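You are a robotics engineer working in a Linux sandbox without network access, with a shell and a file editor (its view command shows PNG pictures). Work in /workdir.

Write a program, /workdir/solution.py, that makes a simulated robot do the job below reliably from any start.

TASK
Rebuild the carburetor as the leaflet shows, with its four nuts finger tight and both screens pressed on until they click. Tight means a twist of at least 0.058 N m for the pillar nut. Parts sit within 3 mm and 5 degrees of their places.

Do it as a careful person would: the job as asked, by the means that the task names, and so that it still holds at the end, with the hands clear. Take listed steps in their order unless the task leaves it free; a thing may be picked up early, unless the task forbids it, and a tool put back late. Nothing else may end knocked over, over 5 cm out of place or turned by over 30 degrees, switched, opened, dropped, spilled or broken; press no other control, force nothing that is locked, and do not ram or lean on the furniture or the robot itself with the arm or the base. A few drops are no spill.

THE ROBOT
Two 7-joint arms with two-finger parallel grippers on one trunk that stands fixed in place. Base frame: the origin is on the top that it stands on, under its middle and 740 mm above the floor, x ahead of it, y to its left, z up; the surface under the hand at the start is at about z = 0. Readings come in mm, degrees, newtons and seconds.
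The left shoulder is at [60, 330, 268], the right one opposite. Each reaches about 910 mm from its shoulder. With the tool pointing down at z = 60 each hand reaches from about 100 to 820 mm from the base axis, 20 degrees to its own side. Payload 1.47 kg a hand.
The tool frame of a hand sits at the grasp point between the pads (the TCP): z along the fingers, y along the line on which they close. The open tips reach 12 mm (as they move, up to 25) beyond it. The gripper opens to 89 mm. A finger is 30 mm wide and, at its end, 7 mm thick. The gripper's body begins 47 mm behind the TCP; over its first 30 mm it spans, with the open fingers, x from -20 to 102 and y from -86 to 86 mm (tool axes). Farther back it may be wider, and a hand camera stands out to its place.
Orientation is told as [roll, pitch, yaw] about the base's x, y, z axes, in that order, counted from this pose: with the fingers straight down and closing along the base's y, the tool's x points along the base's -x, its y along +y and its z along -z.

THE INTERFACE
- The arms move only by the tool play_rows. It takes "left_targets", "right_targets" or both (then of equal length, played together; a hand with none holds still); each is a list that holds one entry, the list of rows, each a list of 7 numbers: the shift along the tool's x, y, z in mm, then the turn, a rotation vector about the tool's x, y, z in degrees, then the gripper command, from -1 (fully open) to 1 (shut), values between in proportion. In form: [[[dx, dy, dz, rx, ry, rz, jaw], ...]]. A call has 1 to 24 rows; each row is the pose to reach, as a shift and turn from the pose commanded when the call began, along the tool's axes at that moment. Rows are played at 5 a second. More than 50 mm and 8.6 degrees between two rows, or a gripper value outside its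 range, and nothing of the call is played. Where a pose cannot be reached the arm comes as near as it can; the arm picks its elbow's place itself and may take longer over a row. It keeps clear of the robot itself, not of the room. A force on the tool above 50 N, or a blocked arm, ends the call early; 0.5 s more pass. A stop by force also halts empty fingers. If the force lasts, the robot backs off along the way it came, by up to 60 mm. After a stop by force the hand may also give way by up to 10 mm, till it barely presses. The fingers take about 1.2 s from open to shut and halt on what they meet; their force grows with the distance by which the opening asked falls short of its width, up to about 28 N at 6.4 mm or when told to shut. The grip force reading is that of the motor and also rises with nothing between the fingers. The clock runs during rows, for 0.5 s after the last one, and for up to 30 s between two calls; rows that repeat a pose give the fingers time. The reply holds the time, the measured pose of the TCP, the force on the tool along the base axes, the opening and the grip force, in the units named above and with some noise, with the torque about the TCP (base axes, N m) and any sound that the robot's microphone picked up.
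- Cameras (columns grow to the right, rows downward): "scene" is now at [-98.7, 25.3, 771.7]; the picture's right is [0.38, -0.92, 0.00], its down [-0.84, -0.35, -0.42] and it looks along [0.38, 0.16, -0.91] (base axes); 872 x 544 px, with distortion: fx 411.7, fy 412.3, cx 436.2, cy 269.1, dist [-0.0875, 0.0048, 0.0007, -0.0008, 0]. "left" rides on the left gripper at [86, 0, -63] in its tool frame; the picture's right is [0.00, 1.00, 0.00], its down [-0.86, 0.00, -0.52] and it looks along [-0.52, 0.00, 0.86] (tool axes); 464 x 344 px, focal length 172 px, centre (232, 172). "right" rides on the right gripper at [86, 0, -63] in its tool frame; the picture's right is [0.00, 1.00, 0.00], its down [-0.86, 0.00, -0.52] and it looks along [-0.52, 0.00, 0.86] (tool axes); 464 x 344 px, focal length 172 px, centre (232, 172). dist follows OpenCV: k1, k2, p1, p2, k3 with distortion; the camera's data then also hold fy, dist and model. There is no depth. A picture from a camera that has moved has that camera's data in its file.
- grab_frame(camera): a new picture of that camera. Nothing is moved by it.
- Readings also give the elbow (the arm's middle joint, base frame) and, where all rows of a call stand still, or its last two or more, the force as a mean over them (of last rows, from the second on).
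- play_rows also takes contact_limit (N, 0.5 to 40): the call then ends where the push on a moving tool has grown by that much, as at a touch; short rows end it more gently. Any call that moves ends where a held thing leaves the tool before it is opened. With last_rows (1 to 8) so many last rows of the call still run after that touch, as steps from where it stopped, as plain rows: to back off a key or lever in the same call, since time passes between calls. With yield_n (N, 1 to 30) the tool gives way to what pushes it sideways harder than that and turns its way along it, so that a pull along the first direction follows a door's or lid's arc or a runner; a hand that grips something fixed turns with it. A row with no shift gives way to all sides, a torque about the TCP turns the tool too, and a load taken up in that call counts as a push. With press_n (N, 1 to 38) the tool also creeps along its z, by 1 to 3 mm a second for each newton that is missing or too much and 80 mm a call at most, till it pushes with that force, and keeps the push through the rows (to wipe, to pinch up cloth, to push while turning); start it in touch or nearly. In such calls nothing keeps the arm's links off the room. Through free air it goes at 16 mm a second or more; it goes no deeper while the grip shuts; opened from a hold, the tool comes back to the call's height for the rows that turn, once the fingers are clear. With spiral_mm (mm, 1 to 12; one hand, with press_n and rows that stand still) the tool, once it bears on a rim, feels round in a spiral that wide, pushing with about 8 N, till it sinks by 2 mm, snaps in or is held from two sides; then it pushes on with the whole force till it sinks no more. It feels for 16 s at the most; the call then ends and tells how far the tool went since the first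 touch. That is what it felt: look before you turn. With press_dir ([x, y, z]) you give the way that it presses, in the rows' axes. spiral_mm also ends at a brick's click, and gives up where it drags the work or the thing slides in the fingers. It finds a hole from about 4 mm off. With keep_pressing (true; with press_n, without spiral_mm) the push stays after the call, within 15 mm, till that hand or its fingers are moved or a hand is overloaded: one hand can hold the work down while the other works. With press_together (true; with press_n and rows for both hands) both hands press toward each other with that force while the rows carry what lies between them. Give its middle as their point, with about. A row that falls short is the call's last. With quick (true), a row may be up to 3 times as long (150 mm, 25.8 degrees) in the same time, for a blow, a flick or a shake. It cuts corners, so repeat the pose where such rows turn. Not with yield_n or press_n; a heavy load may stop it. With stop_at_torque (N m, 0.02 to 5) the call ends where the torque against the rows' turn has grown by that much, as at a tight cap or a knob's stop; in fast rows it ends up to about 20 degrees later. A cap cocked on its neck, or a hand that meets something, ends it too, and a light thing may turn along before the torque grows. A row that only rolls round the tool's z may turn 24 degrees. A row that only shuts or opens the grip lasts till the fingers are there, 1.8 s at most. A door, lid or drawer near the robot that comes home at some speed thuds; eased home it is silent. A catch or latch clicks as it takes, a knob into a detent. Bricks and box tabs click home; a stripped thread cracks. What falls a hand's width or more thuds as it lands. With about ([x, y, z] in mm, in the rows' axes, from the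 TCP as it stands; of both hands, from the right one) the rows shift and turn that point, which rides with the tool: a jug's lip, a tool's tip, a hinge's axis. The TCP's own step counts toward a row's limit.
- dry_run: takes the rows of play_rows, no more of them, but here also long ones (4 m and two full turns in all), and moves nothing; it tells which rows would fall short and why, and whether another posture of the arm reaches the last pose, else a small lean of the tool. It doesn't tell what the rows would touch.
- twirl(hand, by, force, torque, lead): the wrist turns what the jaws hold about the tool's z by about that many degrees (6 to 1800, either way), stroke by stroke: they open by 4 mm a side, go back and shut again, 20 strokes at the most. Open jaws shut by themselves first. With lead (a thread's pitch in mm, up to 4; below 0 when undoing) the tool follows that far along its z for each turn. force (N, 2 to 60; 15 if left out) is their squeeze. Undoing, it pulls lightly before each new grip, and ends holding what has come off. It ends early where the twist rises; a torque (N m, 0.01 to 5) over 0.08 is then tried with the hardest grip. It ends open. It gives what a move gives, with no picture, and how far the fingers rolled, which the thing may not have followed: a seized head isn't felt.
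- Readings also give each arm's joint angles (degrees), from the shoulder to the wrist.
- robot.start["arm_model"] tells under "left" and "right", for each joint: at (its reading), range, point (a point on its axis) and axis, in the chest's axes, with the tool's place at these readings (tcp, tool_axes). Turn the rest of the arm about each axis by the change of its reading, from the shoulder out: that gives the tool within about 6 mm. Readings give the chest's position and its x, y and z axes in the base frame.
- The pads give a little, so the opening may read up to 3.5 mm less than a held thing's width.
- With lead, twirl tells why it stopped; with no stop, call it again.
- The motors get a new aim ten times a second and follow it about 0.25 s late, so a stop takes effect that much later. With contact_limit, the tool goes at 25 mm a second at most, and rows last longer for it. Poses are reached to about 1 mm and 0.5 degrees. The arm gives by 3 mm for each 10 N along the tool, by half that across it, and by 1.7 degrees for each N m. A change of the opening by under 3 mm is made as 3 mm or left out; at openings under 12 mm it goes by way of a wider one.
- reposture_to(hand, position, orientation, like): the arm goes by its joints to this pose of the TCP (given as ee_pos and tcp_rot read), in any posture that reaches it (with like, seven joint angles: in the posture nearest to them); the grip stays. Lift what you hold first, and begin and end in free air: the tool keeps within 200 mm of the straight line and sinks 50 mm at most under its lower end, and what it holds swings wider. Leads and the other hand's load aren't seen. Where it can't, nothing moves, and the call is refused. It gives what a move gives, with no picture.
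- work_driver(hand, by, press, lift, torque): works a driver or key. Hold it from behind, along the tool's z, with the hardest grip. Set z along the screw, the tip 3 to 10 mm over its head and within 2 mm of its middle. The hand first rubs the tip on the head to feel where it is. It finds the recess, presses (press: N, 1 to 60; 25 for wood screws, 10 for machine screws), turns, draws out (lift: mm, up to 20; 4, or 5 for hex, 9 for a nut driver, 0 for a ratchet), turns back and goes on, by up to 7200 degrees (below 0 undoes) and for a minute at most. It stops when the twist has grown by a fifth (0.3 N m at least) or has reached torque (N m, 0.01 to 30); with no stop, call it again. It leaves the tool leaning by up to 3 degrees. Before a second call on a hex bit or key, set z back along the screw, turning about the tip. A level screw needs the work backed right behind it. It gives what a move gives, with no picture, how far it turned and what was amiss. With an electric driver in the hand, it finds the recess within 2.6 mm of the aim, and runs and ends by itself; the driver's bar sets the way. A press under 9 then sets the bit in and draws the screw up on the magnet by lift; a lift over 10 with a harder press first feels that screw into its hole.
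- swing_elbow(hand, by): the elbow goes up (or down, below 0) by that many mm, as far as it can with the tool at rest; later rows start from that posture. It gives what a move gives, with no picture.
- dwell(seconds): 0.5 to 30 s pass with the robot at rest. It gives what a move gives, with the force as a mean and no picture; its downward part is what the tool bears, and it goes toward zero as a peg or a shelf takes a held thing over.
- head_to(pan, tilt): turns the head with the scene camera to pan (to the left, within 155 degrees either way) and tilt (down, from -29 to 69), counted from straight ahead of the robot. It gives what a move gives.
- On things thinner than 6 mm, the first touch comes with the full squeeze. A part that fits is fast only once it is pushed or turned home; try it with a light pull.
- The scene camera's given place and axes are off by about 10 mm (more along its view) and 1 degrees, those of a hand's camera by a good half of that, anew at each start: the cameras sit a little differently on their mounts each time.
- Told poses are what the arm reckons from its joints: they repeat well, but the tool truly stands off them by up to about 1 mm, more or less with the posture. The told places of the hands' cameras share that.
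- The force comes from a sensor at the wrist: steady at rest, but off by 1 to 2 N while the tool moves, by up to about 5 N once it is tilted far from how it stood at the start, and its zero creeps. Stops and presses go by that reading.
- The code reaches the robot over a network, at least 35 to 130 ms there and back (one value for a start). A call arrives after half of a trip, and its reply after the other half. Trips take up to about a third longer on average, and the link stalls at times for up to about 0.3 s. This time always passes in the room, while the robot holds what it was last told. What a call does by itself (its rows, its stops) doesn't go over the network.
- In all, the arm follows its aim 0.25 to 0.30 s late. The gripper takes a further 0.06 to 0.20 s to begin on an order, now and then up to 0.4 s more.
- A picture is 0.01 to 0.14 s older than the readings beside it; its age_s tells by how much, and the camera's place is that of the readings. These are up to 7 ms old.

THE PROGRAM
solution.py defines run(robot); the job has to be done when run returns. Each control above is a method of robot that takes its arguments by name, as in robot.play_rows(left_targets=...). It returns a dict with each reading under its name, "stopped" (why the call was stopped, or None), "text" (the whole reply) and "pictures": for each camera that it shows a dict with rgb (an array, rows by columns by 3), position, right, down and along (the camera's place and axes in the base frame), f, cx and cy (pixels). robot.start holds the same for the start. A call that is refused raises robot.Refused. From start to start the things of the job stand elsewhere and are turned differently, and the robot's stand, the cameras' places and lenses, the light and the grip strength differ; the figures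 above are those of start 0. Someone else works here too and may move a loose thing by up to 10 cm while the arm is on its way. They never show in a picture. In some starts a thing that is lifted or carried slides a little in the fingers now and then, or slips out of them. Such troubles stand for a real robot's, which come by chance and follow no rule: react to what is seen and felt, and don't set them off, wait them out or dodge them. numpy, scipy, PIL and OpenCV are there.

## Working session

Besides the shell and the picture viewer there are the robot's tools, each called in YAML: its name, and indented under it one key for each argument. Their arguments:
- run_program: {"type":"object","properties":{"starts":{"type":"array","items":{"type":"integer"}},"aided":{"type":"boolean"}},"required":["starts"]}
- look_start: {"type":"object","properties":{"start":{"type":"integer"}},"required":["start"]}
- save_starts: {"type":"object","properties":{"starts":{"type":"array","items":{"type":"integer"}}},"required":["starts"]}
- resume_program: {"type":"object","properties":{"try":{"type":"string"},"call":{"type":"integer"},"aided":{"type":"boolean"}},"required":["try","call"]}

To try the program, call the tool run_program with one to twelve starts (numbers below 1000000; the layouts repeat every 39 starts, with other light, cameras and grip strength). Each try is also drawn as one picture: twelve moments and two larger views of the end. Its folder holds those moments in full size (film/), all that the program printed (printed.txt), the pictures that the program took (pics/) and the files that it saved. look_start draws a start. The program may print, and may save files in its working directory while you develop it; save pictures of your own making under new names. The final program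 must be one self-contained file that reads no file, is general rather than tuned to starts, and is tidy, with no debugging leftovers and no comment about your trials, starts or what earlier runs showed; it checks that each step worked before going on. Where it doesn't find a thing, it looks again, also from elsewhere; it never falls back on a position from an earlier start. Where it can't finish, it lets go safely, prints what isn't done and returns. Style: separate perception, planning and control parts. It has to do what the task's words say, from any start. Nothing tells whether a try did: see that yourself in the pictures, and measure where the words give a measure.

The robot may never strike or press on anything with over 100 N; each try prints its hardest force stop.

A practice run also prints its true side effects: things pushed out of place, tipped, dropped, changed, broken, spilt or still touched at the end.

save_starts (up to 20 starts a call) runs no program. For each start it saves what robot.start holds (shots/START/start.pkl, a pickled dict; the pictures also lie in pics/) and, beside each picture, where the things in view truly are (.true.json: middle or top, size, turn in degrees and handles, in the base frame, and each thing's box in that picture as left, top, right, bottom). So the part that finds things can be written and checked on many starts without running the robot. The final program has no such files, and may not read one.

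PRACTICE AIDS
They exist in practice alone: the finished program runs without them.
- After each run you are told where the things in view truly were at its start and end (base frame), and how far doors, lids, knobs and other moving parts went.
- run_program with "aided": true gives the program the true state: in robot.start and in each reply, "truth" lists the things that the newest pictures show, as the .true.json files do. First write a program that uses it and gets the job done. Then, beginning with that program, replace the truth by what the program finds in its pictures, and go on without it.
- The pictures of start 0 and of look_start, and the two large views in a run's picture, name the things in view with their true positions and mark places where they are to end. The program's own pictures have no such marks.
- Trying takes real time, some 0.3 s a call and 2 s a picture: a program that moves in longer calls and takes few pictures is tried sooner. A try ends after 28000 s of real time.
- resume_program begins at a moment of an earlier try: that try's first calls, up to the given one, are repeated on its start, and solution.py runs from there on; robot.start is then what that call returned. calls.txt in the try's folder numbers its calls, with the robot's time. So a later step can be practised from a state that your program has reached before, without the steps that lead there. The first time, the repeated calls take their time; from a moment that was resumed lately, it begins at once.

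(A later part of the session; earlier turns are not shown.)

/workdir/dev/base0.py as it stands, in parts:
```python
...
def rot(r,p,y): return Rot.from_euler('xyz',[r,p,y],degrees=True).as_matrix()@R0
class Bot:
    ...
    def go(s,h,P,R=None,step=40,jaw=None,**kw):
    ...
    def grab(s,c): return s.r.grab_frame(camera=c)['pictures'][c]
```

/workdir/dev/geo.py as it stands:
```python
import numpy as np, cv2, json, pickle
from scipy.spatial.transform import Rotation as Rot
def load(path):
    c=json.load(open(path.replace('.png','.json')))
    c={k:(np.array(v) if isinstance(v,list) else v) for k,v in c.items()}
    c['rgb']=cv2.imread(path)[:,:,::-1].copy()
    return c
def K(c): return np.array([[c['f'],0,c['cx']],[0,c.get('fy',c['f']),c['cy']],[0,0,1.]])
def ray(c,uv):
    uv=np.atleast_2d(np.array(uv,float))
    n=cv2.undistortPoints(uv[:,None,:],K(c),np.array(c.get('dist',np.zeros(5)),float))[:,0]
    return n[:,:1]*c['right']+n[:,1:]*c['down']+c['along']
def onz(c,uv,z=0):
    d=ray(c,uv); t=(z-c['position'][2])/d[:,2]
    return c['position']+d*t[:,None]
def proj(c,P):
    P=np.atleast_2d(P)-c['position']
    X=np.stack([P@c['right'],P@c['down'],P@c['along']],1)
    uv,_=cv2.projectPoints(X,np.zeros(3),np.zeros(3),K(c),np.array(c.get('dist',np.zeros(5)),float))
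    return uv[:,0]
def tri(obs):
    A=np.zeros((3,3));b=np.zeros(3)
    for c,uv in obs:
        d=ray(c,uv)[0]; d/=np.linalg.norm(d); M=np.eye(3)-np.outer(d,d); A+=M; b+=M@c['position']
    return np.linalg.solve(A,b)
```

```bash
cd /workdir/runs/003_start0; ls . pics film; head -c 2500 printed.txt; cat calls.txt | cut -c1-200; python3 -c "
import cv2, numpy as np,glob
f=sorted(glob.glob('pics/*right.png'))
print(f)
ims=[cv2.imread(i)[::-1,::-1] for i in f[-6:]]
m=np.vstack([np.hstack(ims[i:i+3]) for i in (0,3)])
cv2.imwrite('/tmp/m.png',m)
"
```

```text
.:
calls.txt
film
film.png
pics
printed.txt
solution.py

film:
00_0s.png
01_0s.png
02_5s.png
03_5s.png
04_5s.png
05_10s.png
06_10s.png
07_11s.png
08_11s.png
09_11s.png
10_11s.png
11_11s.png

pics:
000_left.json
000_left.png
000_right.json
000_right.png
000_scene.json
000_scene.png
004_right.json
004_right.png
007_right.json
007_right.png
009_right.json
009_right.png
011_right.json
011_right.png
013_right.json
013_right.png
015_right.json
015_right.png
017_scene.json
017_scene.png
t: 1.4
left_ee_pos: [352.3, 300.9, 340.2]
left_tcp_rot: [0.0, 0.0, 0.0]
left_ft_force: [0.0, -0.1, 0.0]
left_ft_torque: [0.02, 0.0, 0.0]
left_finger_gap: 88.8
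left_gripper_force: 0.1
left_joint angles: [-51.0, -48.9, 35.0, 128.7, 25.7, 94.1, 155.7]
left_elbow: [-38.1, 161.1, 493.0]
right_ee_pos: [399.5, -100.2, 329.4]
right_tcp_rot: [0.2, -30.2, -0.3]
right_ft_force: [-0.5, 0.0, 0.0]
right_ft_torque: [0.02, -0.05, 0.01]
right_finger_gap: 88.8
right_gripper_force: 0.2
right_joint angles: [26.2, -32.3, 13.8, 138.6, -14.8, 50.0, -133.0]
right_elbow: [-47.0, -369.0, 543.1]
right joints allow a turn about the tool's z of: [340.0, -50.0]
chest position: [-0.1, 0.0, 267.8]
chest axes: [[1.0, -0.0001, 0.0], [0.0001, 1.0, 0.0], [0.0, 0.0, 1.0]]
head pan, tilt: [22.4, 65.5]
dict_keys(['stopped', 'text', 't', 'left_ee_pos', 'left_tcp_rot', 'left_ft_force', 'left_ft_torque', 'left_finger_gap', 'left_gripper_force', 'left_joint angles', 'left_elbow', 'right_ee_pos', 'right_tcp_rot', 'right_ft_force', 'right_ft_torque', 'right_finger_gap', 'right_gripper_force', 'right_joint angles', 'right_elbow', "right joints allow a turn about the tool's z of", 'chest position', 'chest axes', 'head pan, tilt', 'truth', 'pictures']) dict_keys([]) 1.2704415321350098
0.8062272071838379
1.3885443210601807
0.6722893714904785
0.6245384216308594
0.7350234985351562
0.7327020168304443
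[{'name': 'choke tube', 'centre': [87.0, 16.0, 13.0], 'size': [37.0, 37.0, 26.0], 'yaw': 43.0, 'tilt': 0, 'foot_top_z': [0.0, 26.0]}, {'name': 'choke tube', 'centre': [426.0, 14.0, 13.0], 'size': [37.0, 37.0, 26.0], 'yaw': 94.0, 'tilt': 0, 'foot_top_z': [0.0, 26.0]}, {'name': 'booster venturi', 'centre': [97.0, -218.0, 12.0], 'size': [37.0, 46.0, 24.0], 'yaw': -141.0, 'tilt': 0, 'foot_top_z': [0.0, 24.0]}, {'name': 'booster venturi', 'centre': [138.0, 116.0, 12.0], 'size': [37.0, 46.0, 24.0], 'yaw': -144.0, 'tilt': 0, 'foot_top_z': [0.0, 24.0]}, {'name': 'emulsion tube', 'centre': [391.0, -120.0, 28.0], 'size': [10.0, 10.0, 48.0], 'yaw': -79.0, 'tilt': 0, 'foot_top_z': [4.0, 52.0]}, {'name': 'emulsion tube', 'centre': [400.0, -165.0, 28.0], 'size': [10.0, 10.0, 48.0], 'yaw': -70.0, 'tilt': 0, 'foot_top_z': [4.0, 52.0]}, {'name': 'idle jet', 'centre': [348.0, -47.0, 14.0], 'size': [8.0, 8.0, 28.0], 'yaw': 28.0, 'tilt': 0, 'foot_top_z': [0.0, 28.0]}, {'name': 'idle jet', 'centre': [283.0, -221.0, 14.0], 'size': [8.0, 8.0, 28.0], 'yaw': -119.0, 'tilt': 0, 'foot_top_z': [0.0, 28.0]}, {'name': 'fuel float', 'centre'1 1.4 s play_rows
2 3.1 s play_rows
3 4.2 s play_rows
4 4.3 s grab_frame
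5 5.5 s play_rows
6 5.5 s grab_frame
7 6.7 s play_rows
8 6.7 s grab_frame
9 8.0 s play_rows
10 8.0 s grab_frame
11 9.2 s play_rows
12 9.2 s grab_frame
13 10.4 s play_rows
14 10.5 s grab_frame
15 10.5 s grab_frame
['pics/000_right.png', 'pics/004_right.png', 'pics/007_right.png', 'pics/009_right.png', 'pics/011_right.png', 'pics/013_right.png', 'pics/015_right.png']
```

View /tmp/m.png

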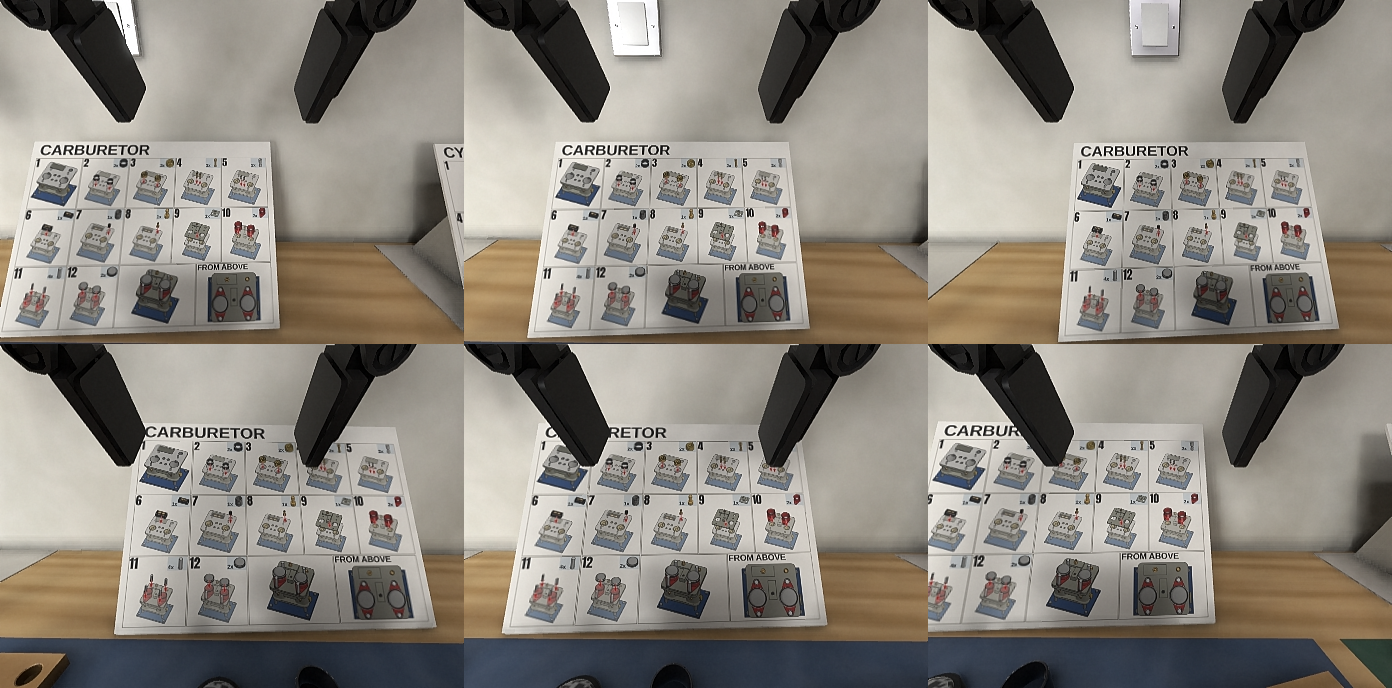

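View /workdir/runs/003_start0/film.png

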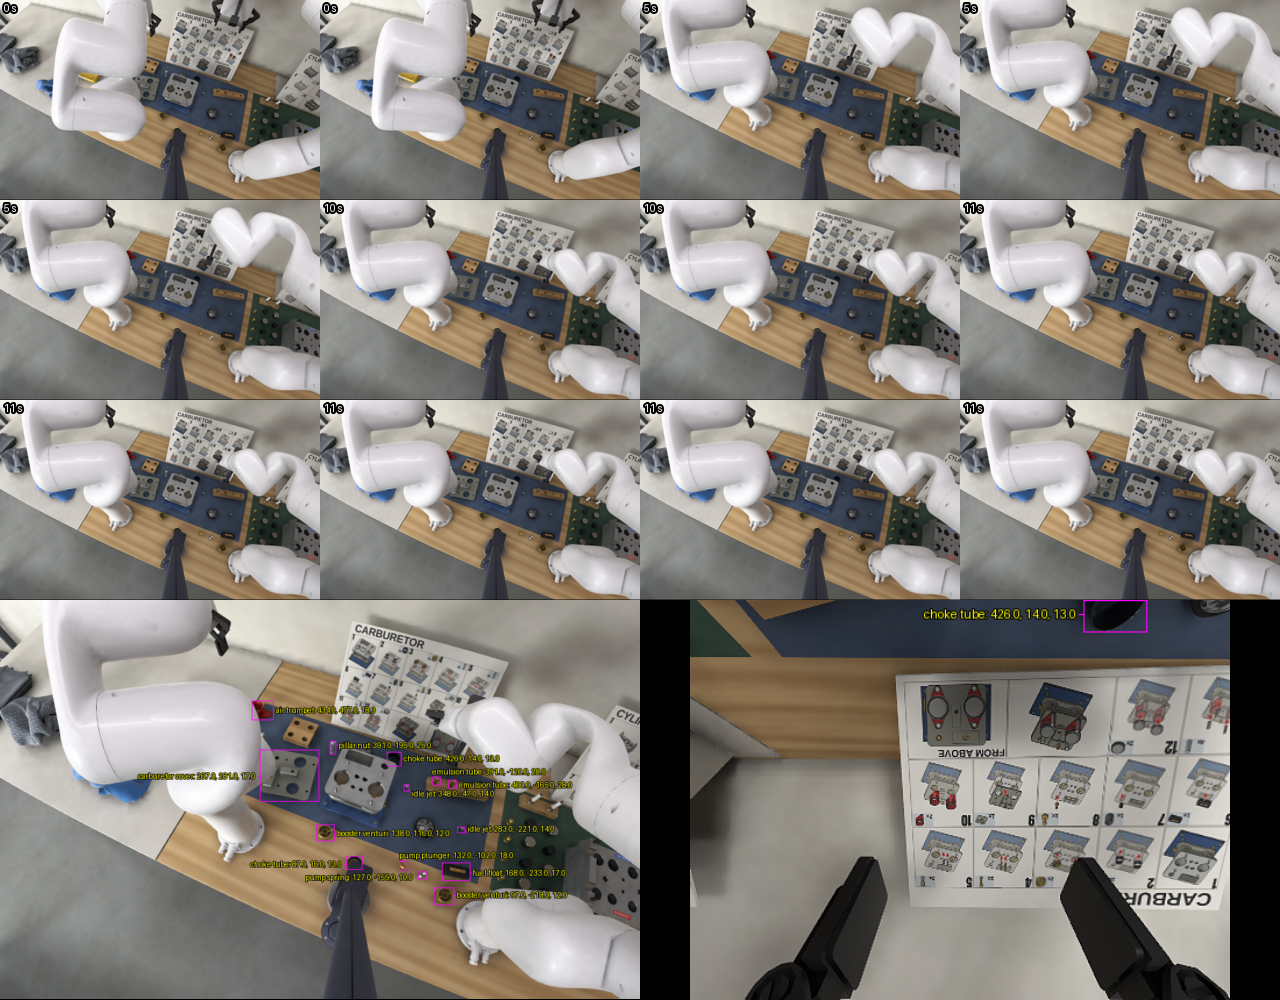

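```bash
cd /workdir/dev; python3 -c "
from geo import *
P='../runs/003_start0/pics/'
c=[load(P+f'{n:03d}_right.png') for n in (4,7,9,11,13,15)]
def f(i,u,v): return (c[i],(463-(u-464*(i%3)),343-(v-344*(i//3))))
TL=tri([f(0,35,141),f(1,556,142),f(2,1075,143),f(4,538,424)])
TR=tri([f(0,270,142),f(1,787,142),f(2,1305,142),f(3,397,427),f(5,1202,424)])
BL=tri([f(1,528,336),f(2,1058,341),f(3,114,634),f(4,502,633)])
BR=tri([f(0,279,328),f(1,809,329),f(2,1339,328),f(3,436,627),f(4,827,625),f(5,1215,623)])
print(TL,TR,BL,BR)
"
```

```text
[629.15253706 248.63752094 271.99931962] [ 638.59921402 -169.52081984  270.96768525] [482.20248695 246.882009     9.08975014] [ 493.38737927 -174.00611576   10.60419596]
```

```bash
cd /workdir/dev; cat base0.py > ../solution.py; cat >> ../solution.py <<'E'
def run(robot):
    b=Bot(robot)
    b.go('left',[350,500,330],rot(0,0,0))
    BL=np.array([482.2,246.9,9]);BR=np.array([493.4,-174,10.6]);TL=np.array([629.1,248.6,272])
    u=(BR-BL)/np.linalg.norm(BR-BL); v=(TL-BL)/np.linalg.norm(TL-BL); n=np.cross(u,v)
    print(n)
    b.go('right',[450,-100,330],rot(0,-45,0))
    for vv,pit,us in [(290,-48,[370,290,210,130,50]),(200,-48,[50,130,210,290,370]),(125,-25,[360,240,130,50])]:
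        for uu in us:
            P=BL+u*uu+v*vv+n*32
            b.go('right',P,rot(0,pit,0))
            b.grab('right')
    b.go('right',[400,100,250],rot(0,0,0))
    for P,y in [([330,80,200],0),([340,80,130],0),([300,80,130],0),([380,80,130],0)]:
        b.go('right',P,rot(0,0,y)); b.grab('right')
E
```

```text
(no output)
```

run_program:
  starts: [0]

```text
start 0: the program ran to its end; ended at 32 s after 39 calls; force stops 0; side effects: none; picture: runs/004_start0/film.png
truly, at the start (base frame, mm): choke tube middle [87.0, 16.0, 13.0], turned 43.0 degrees; choke tube middle [426.0, 14.0, 13.0], turned 94.0 degrees; booster venturi middle [97.0, -218.0, 12.0], turned -141.0 degrees; booster venturi middle [138.0, 116.0, 12.0], turned -144.0 degrees; emulsion tube middle [391.0, -120.0, 28.0], turned -79.0 degrees; emulsion tube middle [400.0, -165.0, 28.0], turned -70.0 degrees; idle jet middle [348.0, -47.0, 14.0], turned 28.0 degrees; idle jet middle [283.0, -221.0, 14.0], turned -119.0 degrees; fuel float middle [168.0, -233.0, 17.0], turned 99.0 degrees; pump spring middle [127.0, -155.0, 10.0], turned -80.0 degrees; pump plunger middle [132.0, -102.0, 18.0], turned 76.0 degrees; carburetor cover middle [267.0, 281.0, 17.0], turned 10.0 degrees; air trumpet middle [240.0, 405.0, 18.0], turned -90.0 degrees; air trumpet middle [434.0, 477.0, 18.0], turned -162.0 degrees; pillar nut middle [173.0, 478.0, 25.0], turned -115.0 degrees; pillar nut middle [391.0, 195.0, 25.0], turned -154.0 degrees
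truly, at the end (base frame, mm): choke tube middle [87.0, 16.0, 13.0], turned 43.0 degrees; choke tube middle [426.0, 14.0, 13.0], turned 94.0 degrees; booster venturi middle [97.0, -218.0, 12.0], turned -141.0 degrees; booster venturi middle [138.0, 116.0, 12.0], turned -144.0 degrees; emulsion tube middle [391.0, -120.0, 28.0], turned -79.0 degrees; emulsion tube middle [400.0, -165.0, 28.0], turned -70.0 degrees; idle jet middle [348.0, -47.0, 14.0], turned 28.0 degrees; idle jet middle [283.0, -221.0, 14.0], turned -119.0 degrees; fuel float middle [168.0, -233.0, 17.0], turned 99.0 degrees; pump spring middle [127.0, -155.0, 10.0], turned -80.0 degrees; pump plunger middle [132.0, -102.0, 18.0], turned 76.0 degrees; carburetor cover middle [267.0, 281.0, 17.0], turned 10.0 degrees; air trumpet middle [240.0, 405.0, 18.0], turned -90.0 degrees; air trumpet middle [434.0, 477.0, 18.0], turned -162.0 degrees; pillar nut middle [173.0, 478.0, 25.0], turned -115.0 degrees; pillar nut middle [391.0, 195.0, 25.0], turned -154.0 degrees
[-0.87273557 -0.0213696   0.48760906]
```

```bash
cd /workdir/dev; cat > /tmp/a.py <<'E'
from geo import *
import glob
fs=sorted(glob.glob('../runs/004_start0/pics/*right.png'))[1:]
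cs=[load(f) for f in fs]
BL=np.array([482.2,246.9,9]);BR=np.array([493.4,-174,10.6]);TL=np.array([629.1,248.6,272])
u=(BR-BL)/np.linalg.norm(BR-BL); v=(TL-BL)/np.linalg.norm(TL-BL)
def rect(c,uc,vc,w=110,h=100,s=4):
    U,V=np.meshgrid(uc+np.arange(-w/2,w/2,1/s),vc-np.arange(-h/2,h/2,1/s))
    P=BL+U[...,None]*u+V[...,None]*v
    uv=proj(c,P.reshape(-1,3)).reshape(*U.shape,2).astype(np.float32)
    return cv2.remap(c['rgb'],uv[...,0],uv[...,1],cv2.INTER_CUBIC)
r1=[rect(cs[4-i],[50,130,210,290,370][i],225) for i in range(5)]
r2=[rect(cs[5+i],[50,130,210,290,370][i],140) for i in range(5)]
r3=[rect(cs[13-i],[50,130,240,360][i],52) for i in range(4)]
a=r1+r2+r3; a.append(a[0]*0);a.append(a[0]*0)
cv2.imwrite('/tmp/m.png',np.vstack([np.hstack(a[i:i+4]) for i in (0,4,8,12)])[:,:,::-1])
m=np.vstack([np.hstack([cv2.resize(c['rgb'][::-1,::-1],None,fx=2,fy=2,interpolation=cv2.INTER_CUBIC) for c in cs[i:i+2]]) for i in (14,16)])
cv2.imwrite('/tmp/m2.png',m[:,:,::-1])
E
PYTHONPATH=. python3 /tmp/a.py
```

```text
Traceback (most recent call last):
  File "/tmp/a.py", line 1, in <module>
    from geo import *
  File "/workdir/dev/geo.py", line 1, in <module>
    import numpy as np, cv2, json, pickle
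ModuleNotFoundError: No module named 'cv2'
```

View /tmp/m.png

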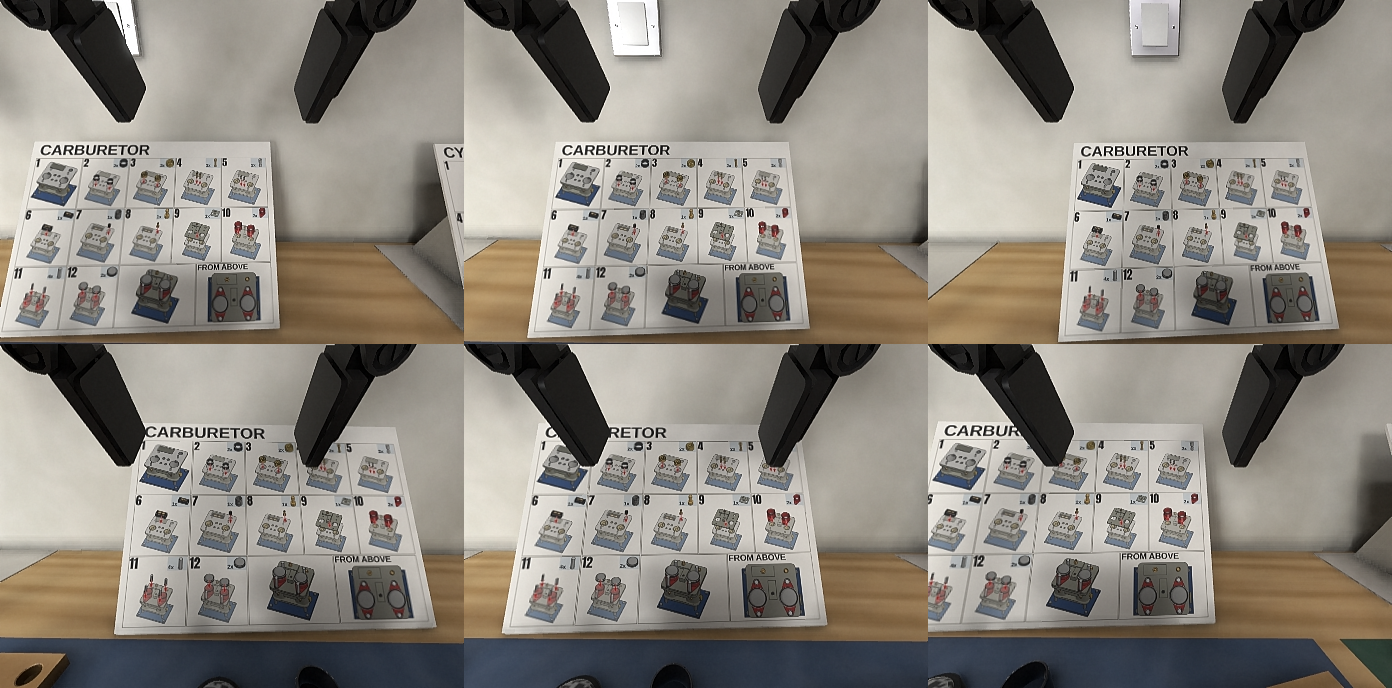

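View /tmp/m2.png

```text
The path /tmp/m2.png does not exist. Please provide a valid path.
```

```bash
cd /workdir/dev; echo $PYTHONPATH; python3 - < /tmp/a.py; python3 -c "
import cv2,scipy,numpy; print(cv2.__version__,scipy.__version__,numpy.__version__)"; ls $(echo $PYTHONPATH | tr ':' ' ')
```

```text
4.12.0 1.16.1 2.3.5
cv2
opencv_python_headless-4.12.0.88.dist-info
opencv_python_headless.libs
robot_link.py

/workdir:
dev
pics
runs
shots
solution.py
start0
```

View /tmp/m.png

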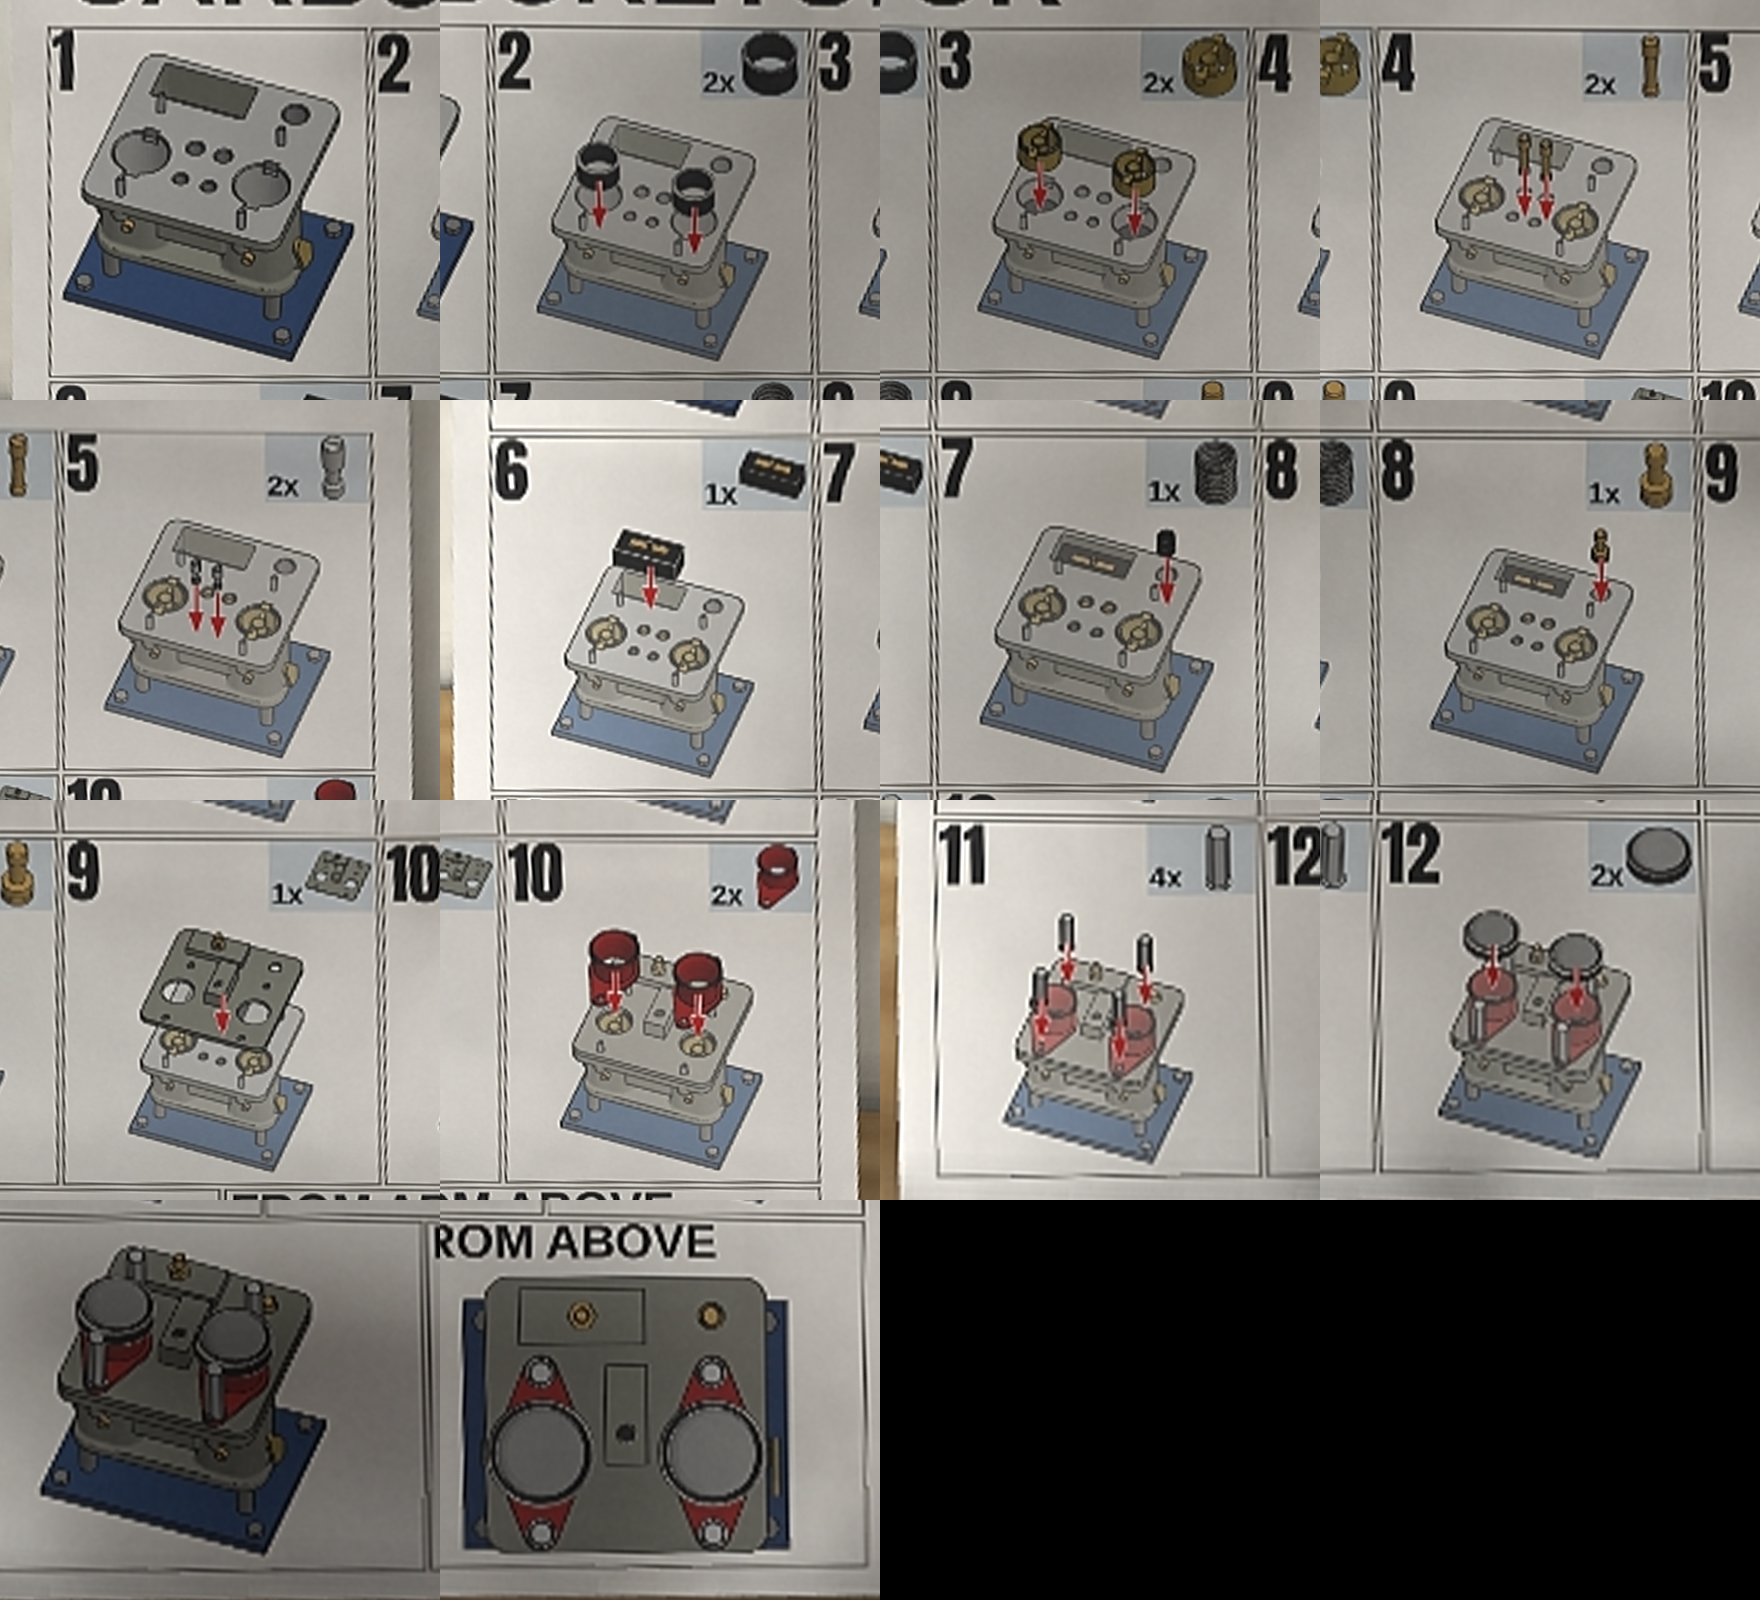

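View /tmp/m2.png

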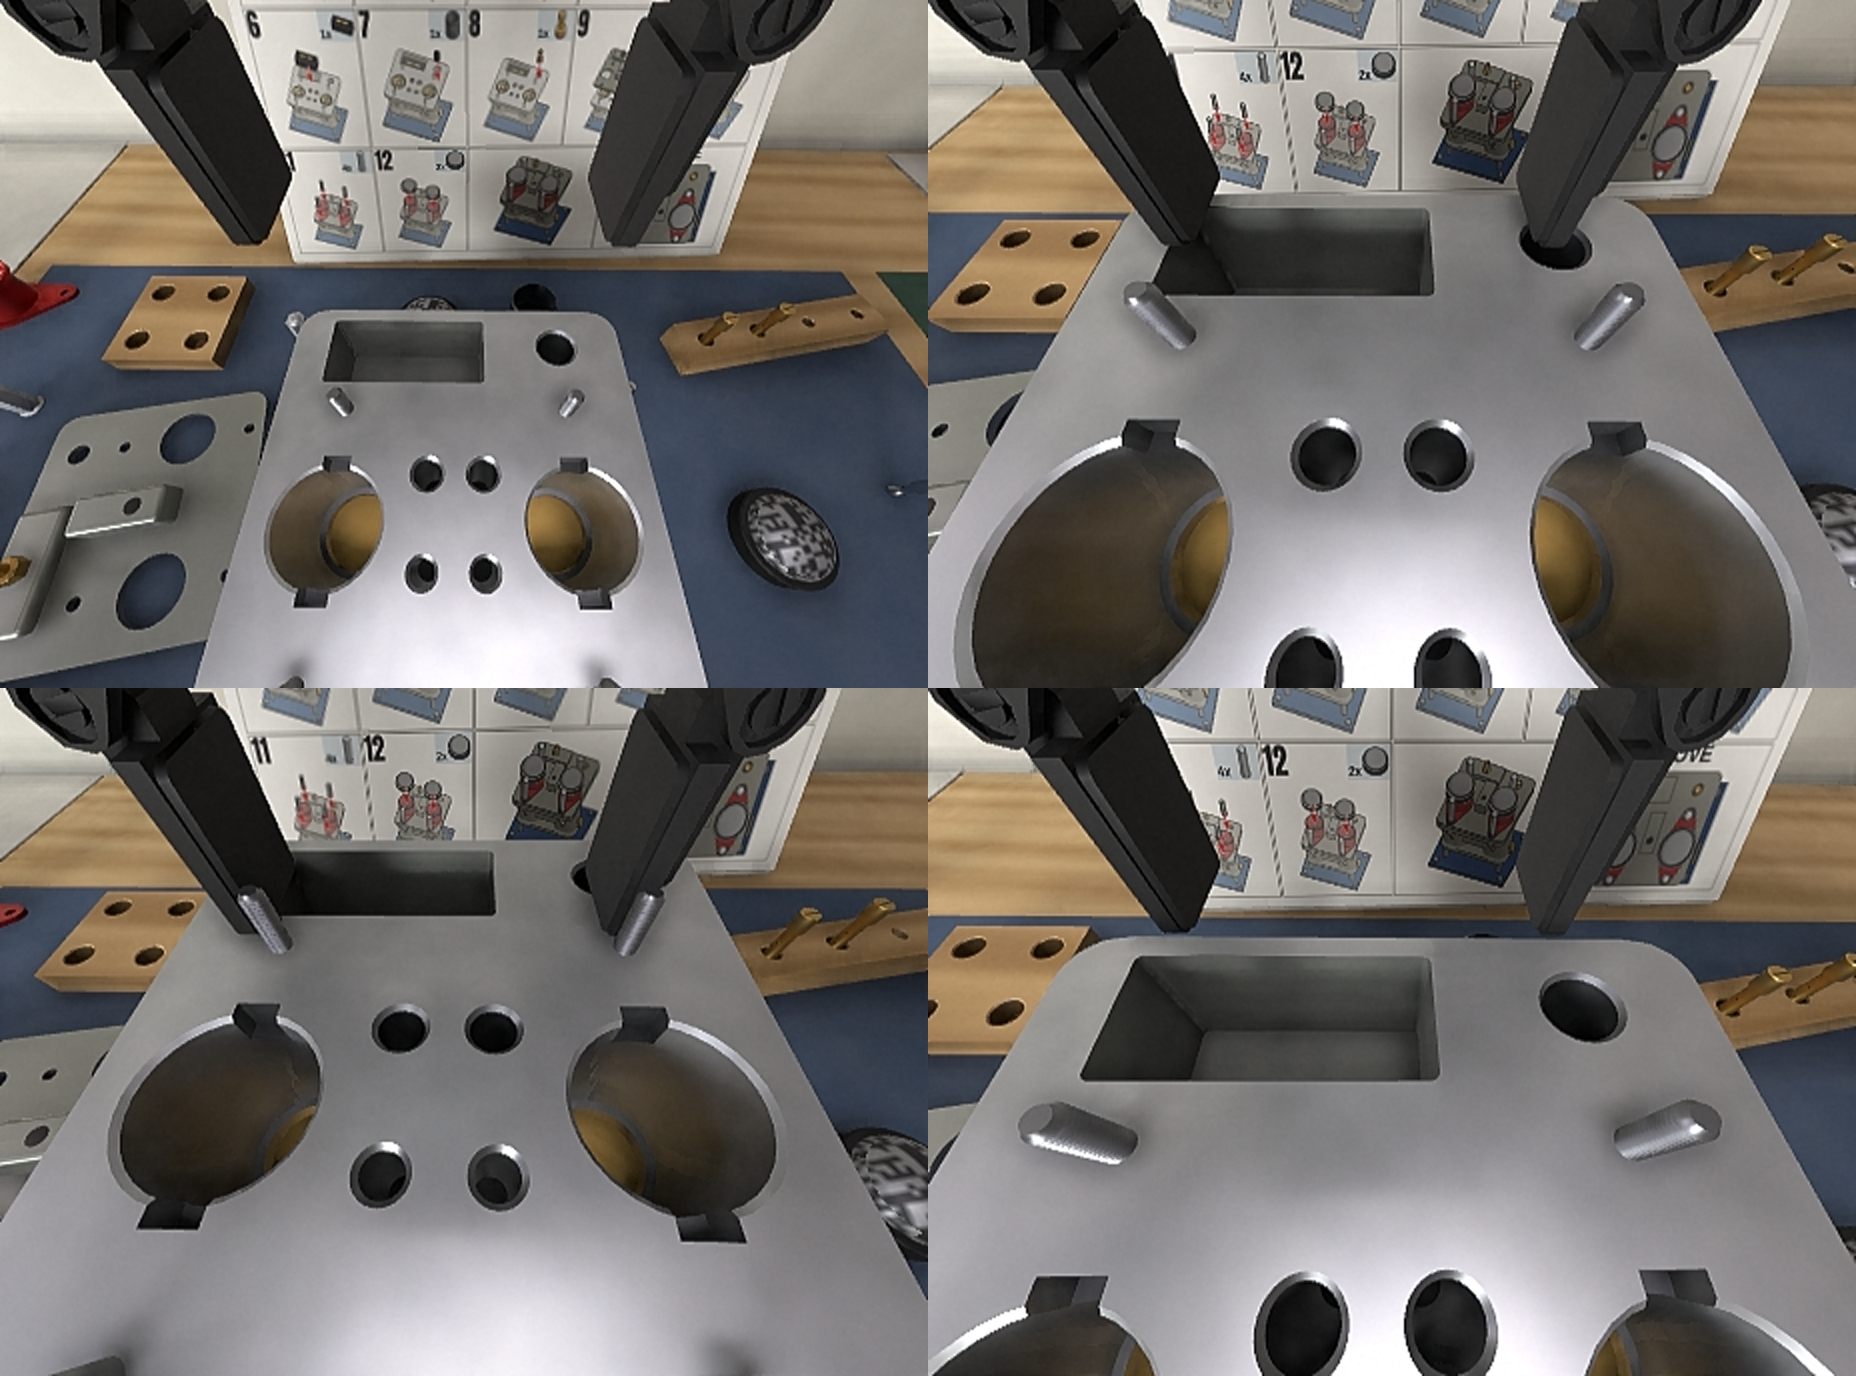

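```bash
cd /workdir/dev
python3 - <<'E'
import json,collections,numpy as np,pickle
for i in range(20):
    T=json.load(open(f'/workdir/shots/{i}/pics/000_scene.true.json'))['things']
    d=pickle.load(open(f'/workdir/shots/{i}/start.pkl','rb'))
    print(i,[(t['name'],t['centre'],t['tilt'],t['yaw']) for t in T if t['tilt']],d['head pan, tilt'], [int(a) for a in d['left_joint angles']],[int(a) for a in d['right_joint angles']],d['left_ee_pos'],d['right_ee_pos'],d['pictures']['left']['f'],d['pictures']['right']['f'])
E
python3 -c "
import cv2, numpy as np
ims=[cv2.resize(cv2.imread(f'../shots/{i}/pics/000_scene.png'),None,fx=.7,fy=.7,interpolation=cv2.INTER_AREA) for i in range(8,20)]
m=np.vstack([np.hstack(ims[i:i+3]) for i in (0,3,6,9)])
cv2.imwrite('/tmp/m.png',m)
"
```

```text
0 [] [22.4, 65.5] [-51, -48, 35, 128, 25, 94, 155] [26, 7, 11, 82, -1, 91, -141] [352.3, 300.9, 340.2] [462.1, -25.7, 389.3] 172.5 172.5
1 [] [17.5, 65.0] [81, -26, -48, 120, -20, 79, -139] [64, -27, -24, 112, -11, 92, -138] [425.9, 180.1, 305.5] [358.6, -156.0, 397.1] 172.5 172.5
2 [] [-5.3, 62.3] [60, -23, -21, 109, -8, 92, -139] [79, -34, -46, 122, -24, 83, -138] [364.4, 143.8, 400.6] [410.9, -213.3, 314.7] 172.5 172.5
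3 [] [11.0, 60.6] [60, -36, -23, 125, -13, 88, -138] [57, -25, -20, 126, -8, 77, -139] [340.3, 192.6, 351.5] [365.9, -139.3, 306.3] 172.5 172.5
4 [] [11.9, 61.4] [53, -38, -19, 125, -12, 91, -142] [63, -25, -23, 109, -10, 93, -138] [327.4, 216.6, 367.8] [361.6, -151.3, 405.8] 172.5 172.5
5 [('pillar nut', [171.0, 360.0, 7.0], 92, -80.0)] [7.1, 60.9] [62, -41, -35, 125, -22, 90, -145] [43, -16, 4, 104, 1, 91, -133] [372.9, 274.8, 343.0] [317.6, -43.5, 406.2] 172.5 172.5
6 [] [28.8, 61.7] [-58, -23, 21, 115, 8, 87, 140] [46, 7, 5, 94, 0, 77, -128] [369.9, 517.7, 370.1] [385.2, 73.1, 307.6] 172.5 172.5
7 [] [10.2, 62.6] [83, -37, -49, 124, -27, 83, -135] [44, -14, -6, 119, -1, 75, -141] [410.9, 212.7, 303.6] [381.7, -87.7, 303.8] 172.5 172.5
8 [] [16.4, 58.8] [-65, -19, 36, 107, 11, 88, 148] [26, 5, 11, 88, -1, 86, -142] [431.3, 467.9, 380.6] [462.0, -26.8, 363.5] 172.5 172.5
9 [] [-2.8, 63.6] [76, -43, -41, 121, -27, 93, -137] [42, -13, -4, 116, -1, 77, -141] [384.5, 257.1, 347.7] [383.8, -77.6, 317.6] 172.5 172.5
10 [] [4.8, 60.5] [86, -37, -45, 109, -26, 98, -136] [58, -23, -20, 115, -7, 86, -139] [404.2, 225.7, 392.4] [369.2, -132.5, 364.1] 172.5 172.5
11 [] [51.8, 61.6] [-55, -24, 15, 110, 6, 93, 139] [46, 6, 4, 91, 0, 81, -129] [346.9, 519.8, 407.8] [386.0, 66.2, 335.4] 172.5 172.5
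12 [] [31.2, 60.8] [-36, -19, 0, 106, 0, 92, 144] [40, 0, 4, 91, 0, 89, -135] [360.9, 542.8, 407.5] [391.6, 1.0, 387.8] 172.5 172.5
13 [] [4.2, 62.2] [83, -41, -46, 121, -28, 89, -135] [57, -21, -19, 119, -7, 80, -139] [401.7, 230.8, 334.1] [371.8, -122.0, 332.6] 172.5 172.5
14 [] [23.0, 60.8] [-35, -21, 4, 126, 1, 75, 147] [26, 7, 12, 91, -1, 81, -140] [376.9, 517.9, 299.3] [463.0, -10.4, 329.1] 172.5 172.5
15 [] [47.2, 51.5] [-69, -15, -2, 118, 0, 76, 108] [51, 0, 4, 88, 0, 92, -123] [186.1, 709.9, 314.5] [315.1, 57.3, 406.6] 172.5 172.5
16 [] [43.4, 63.7] [64, -56, -30, 120, -26, 108, -143] [43, 3, 4, 91, 0, 85, -131] [314.2, 339.7, 399.5] [389.7, 38.2, 358.3] 172.5 172.5
17 [] [38.5, 48.1] [-49, -28, 19, 115, 9, 91, 148] [34, 12, 9, 84, -2, 83, -136] [371.5, 457.1, 389.1] [461.1, 32.4, 332.8] 172.5 172.5
18 [] [27.8, 58.6] [-51, -23, 15, 125, 6, 77, 140] [49, -5, 4, 97, 0, 88, -125] [362.3, 527.8, 311.3] [318.6, 33.7, 384.8] 172.5 172.5
19 [] [16.3, 63.9] [75, -41, -43, 124, -27, 88, -138] [36, -8, 3, 111, 0, 77, -140] [390.9, 247.8, 325.9] [389.6, -48.0, 318.5] 172.5 172.5
```

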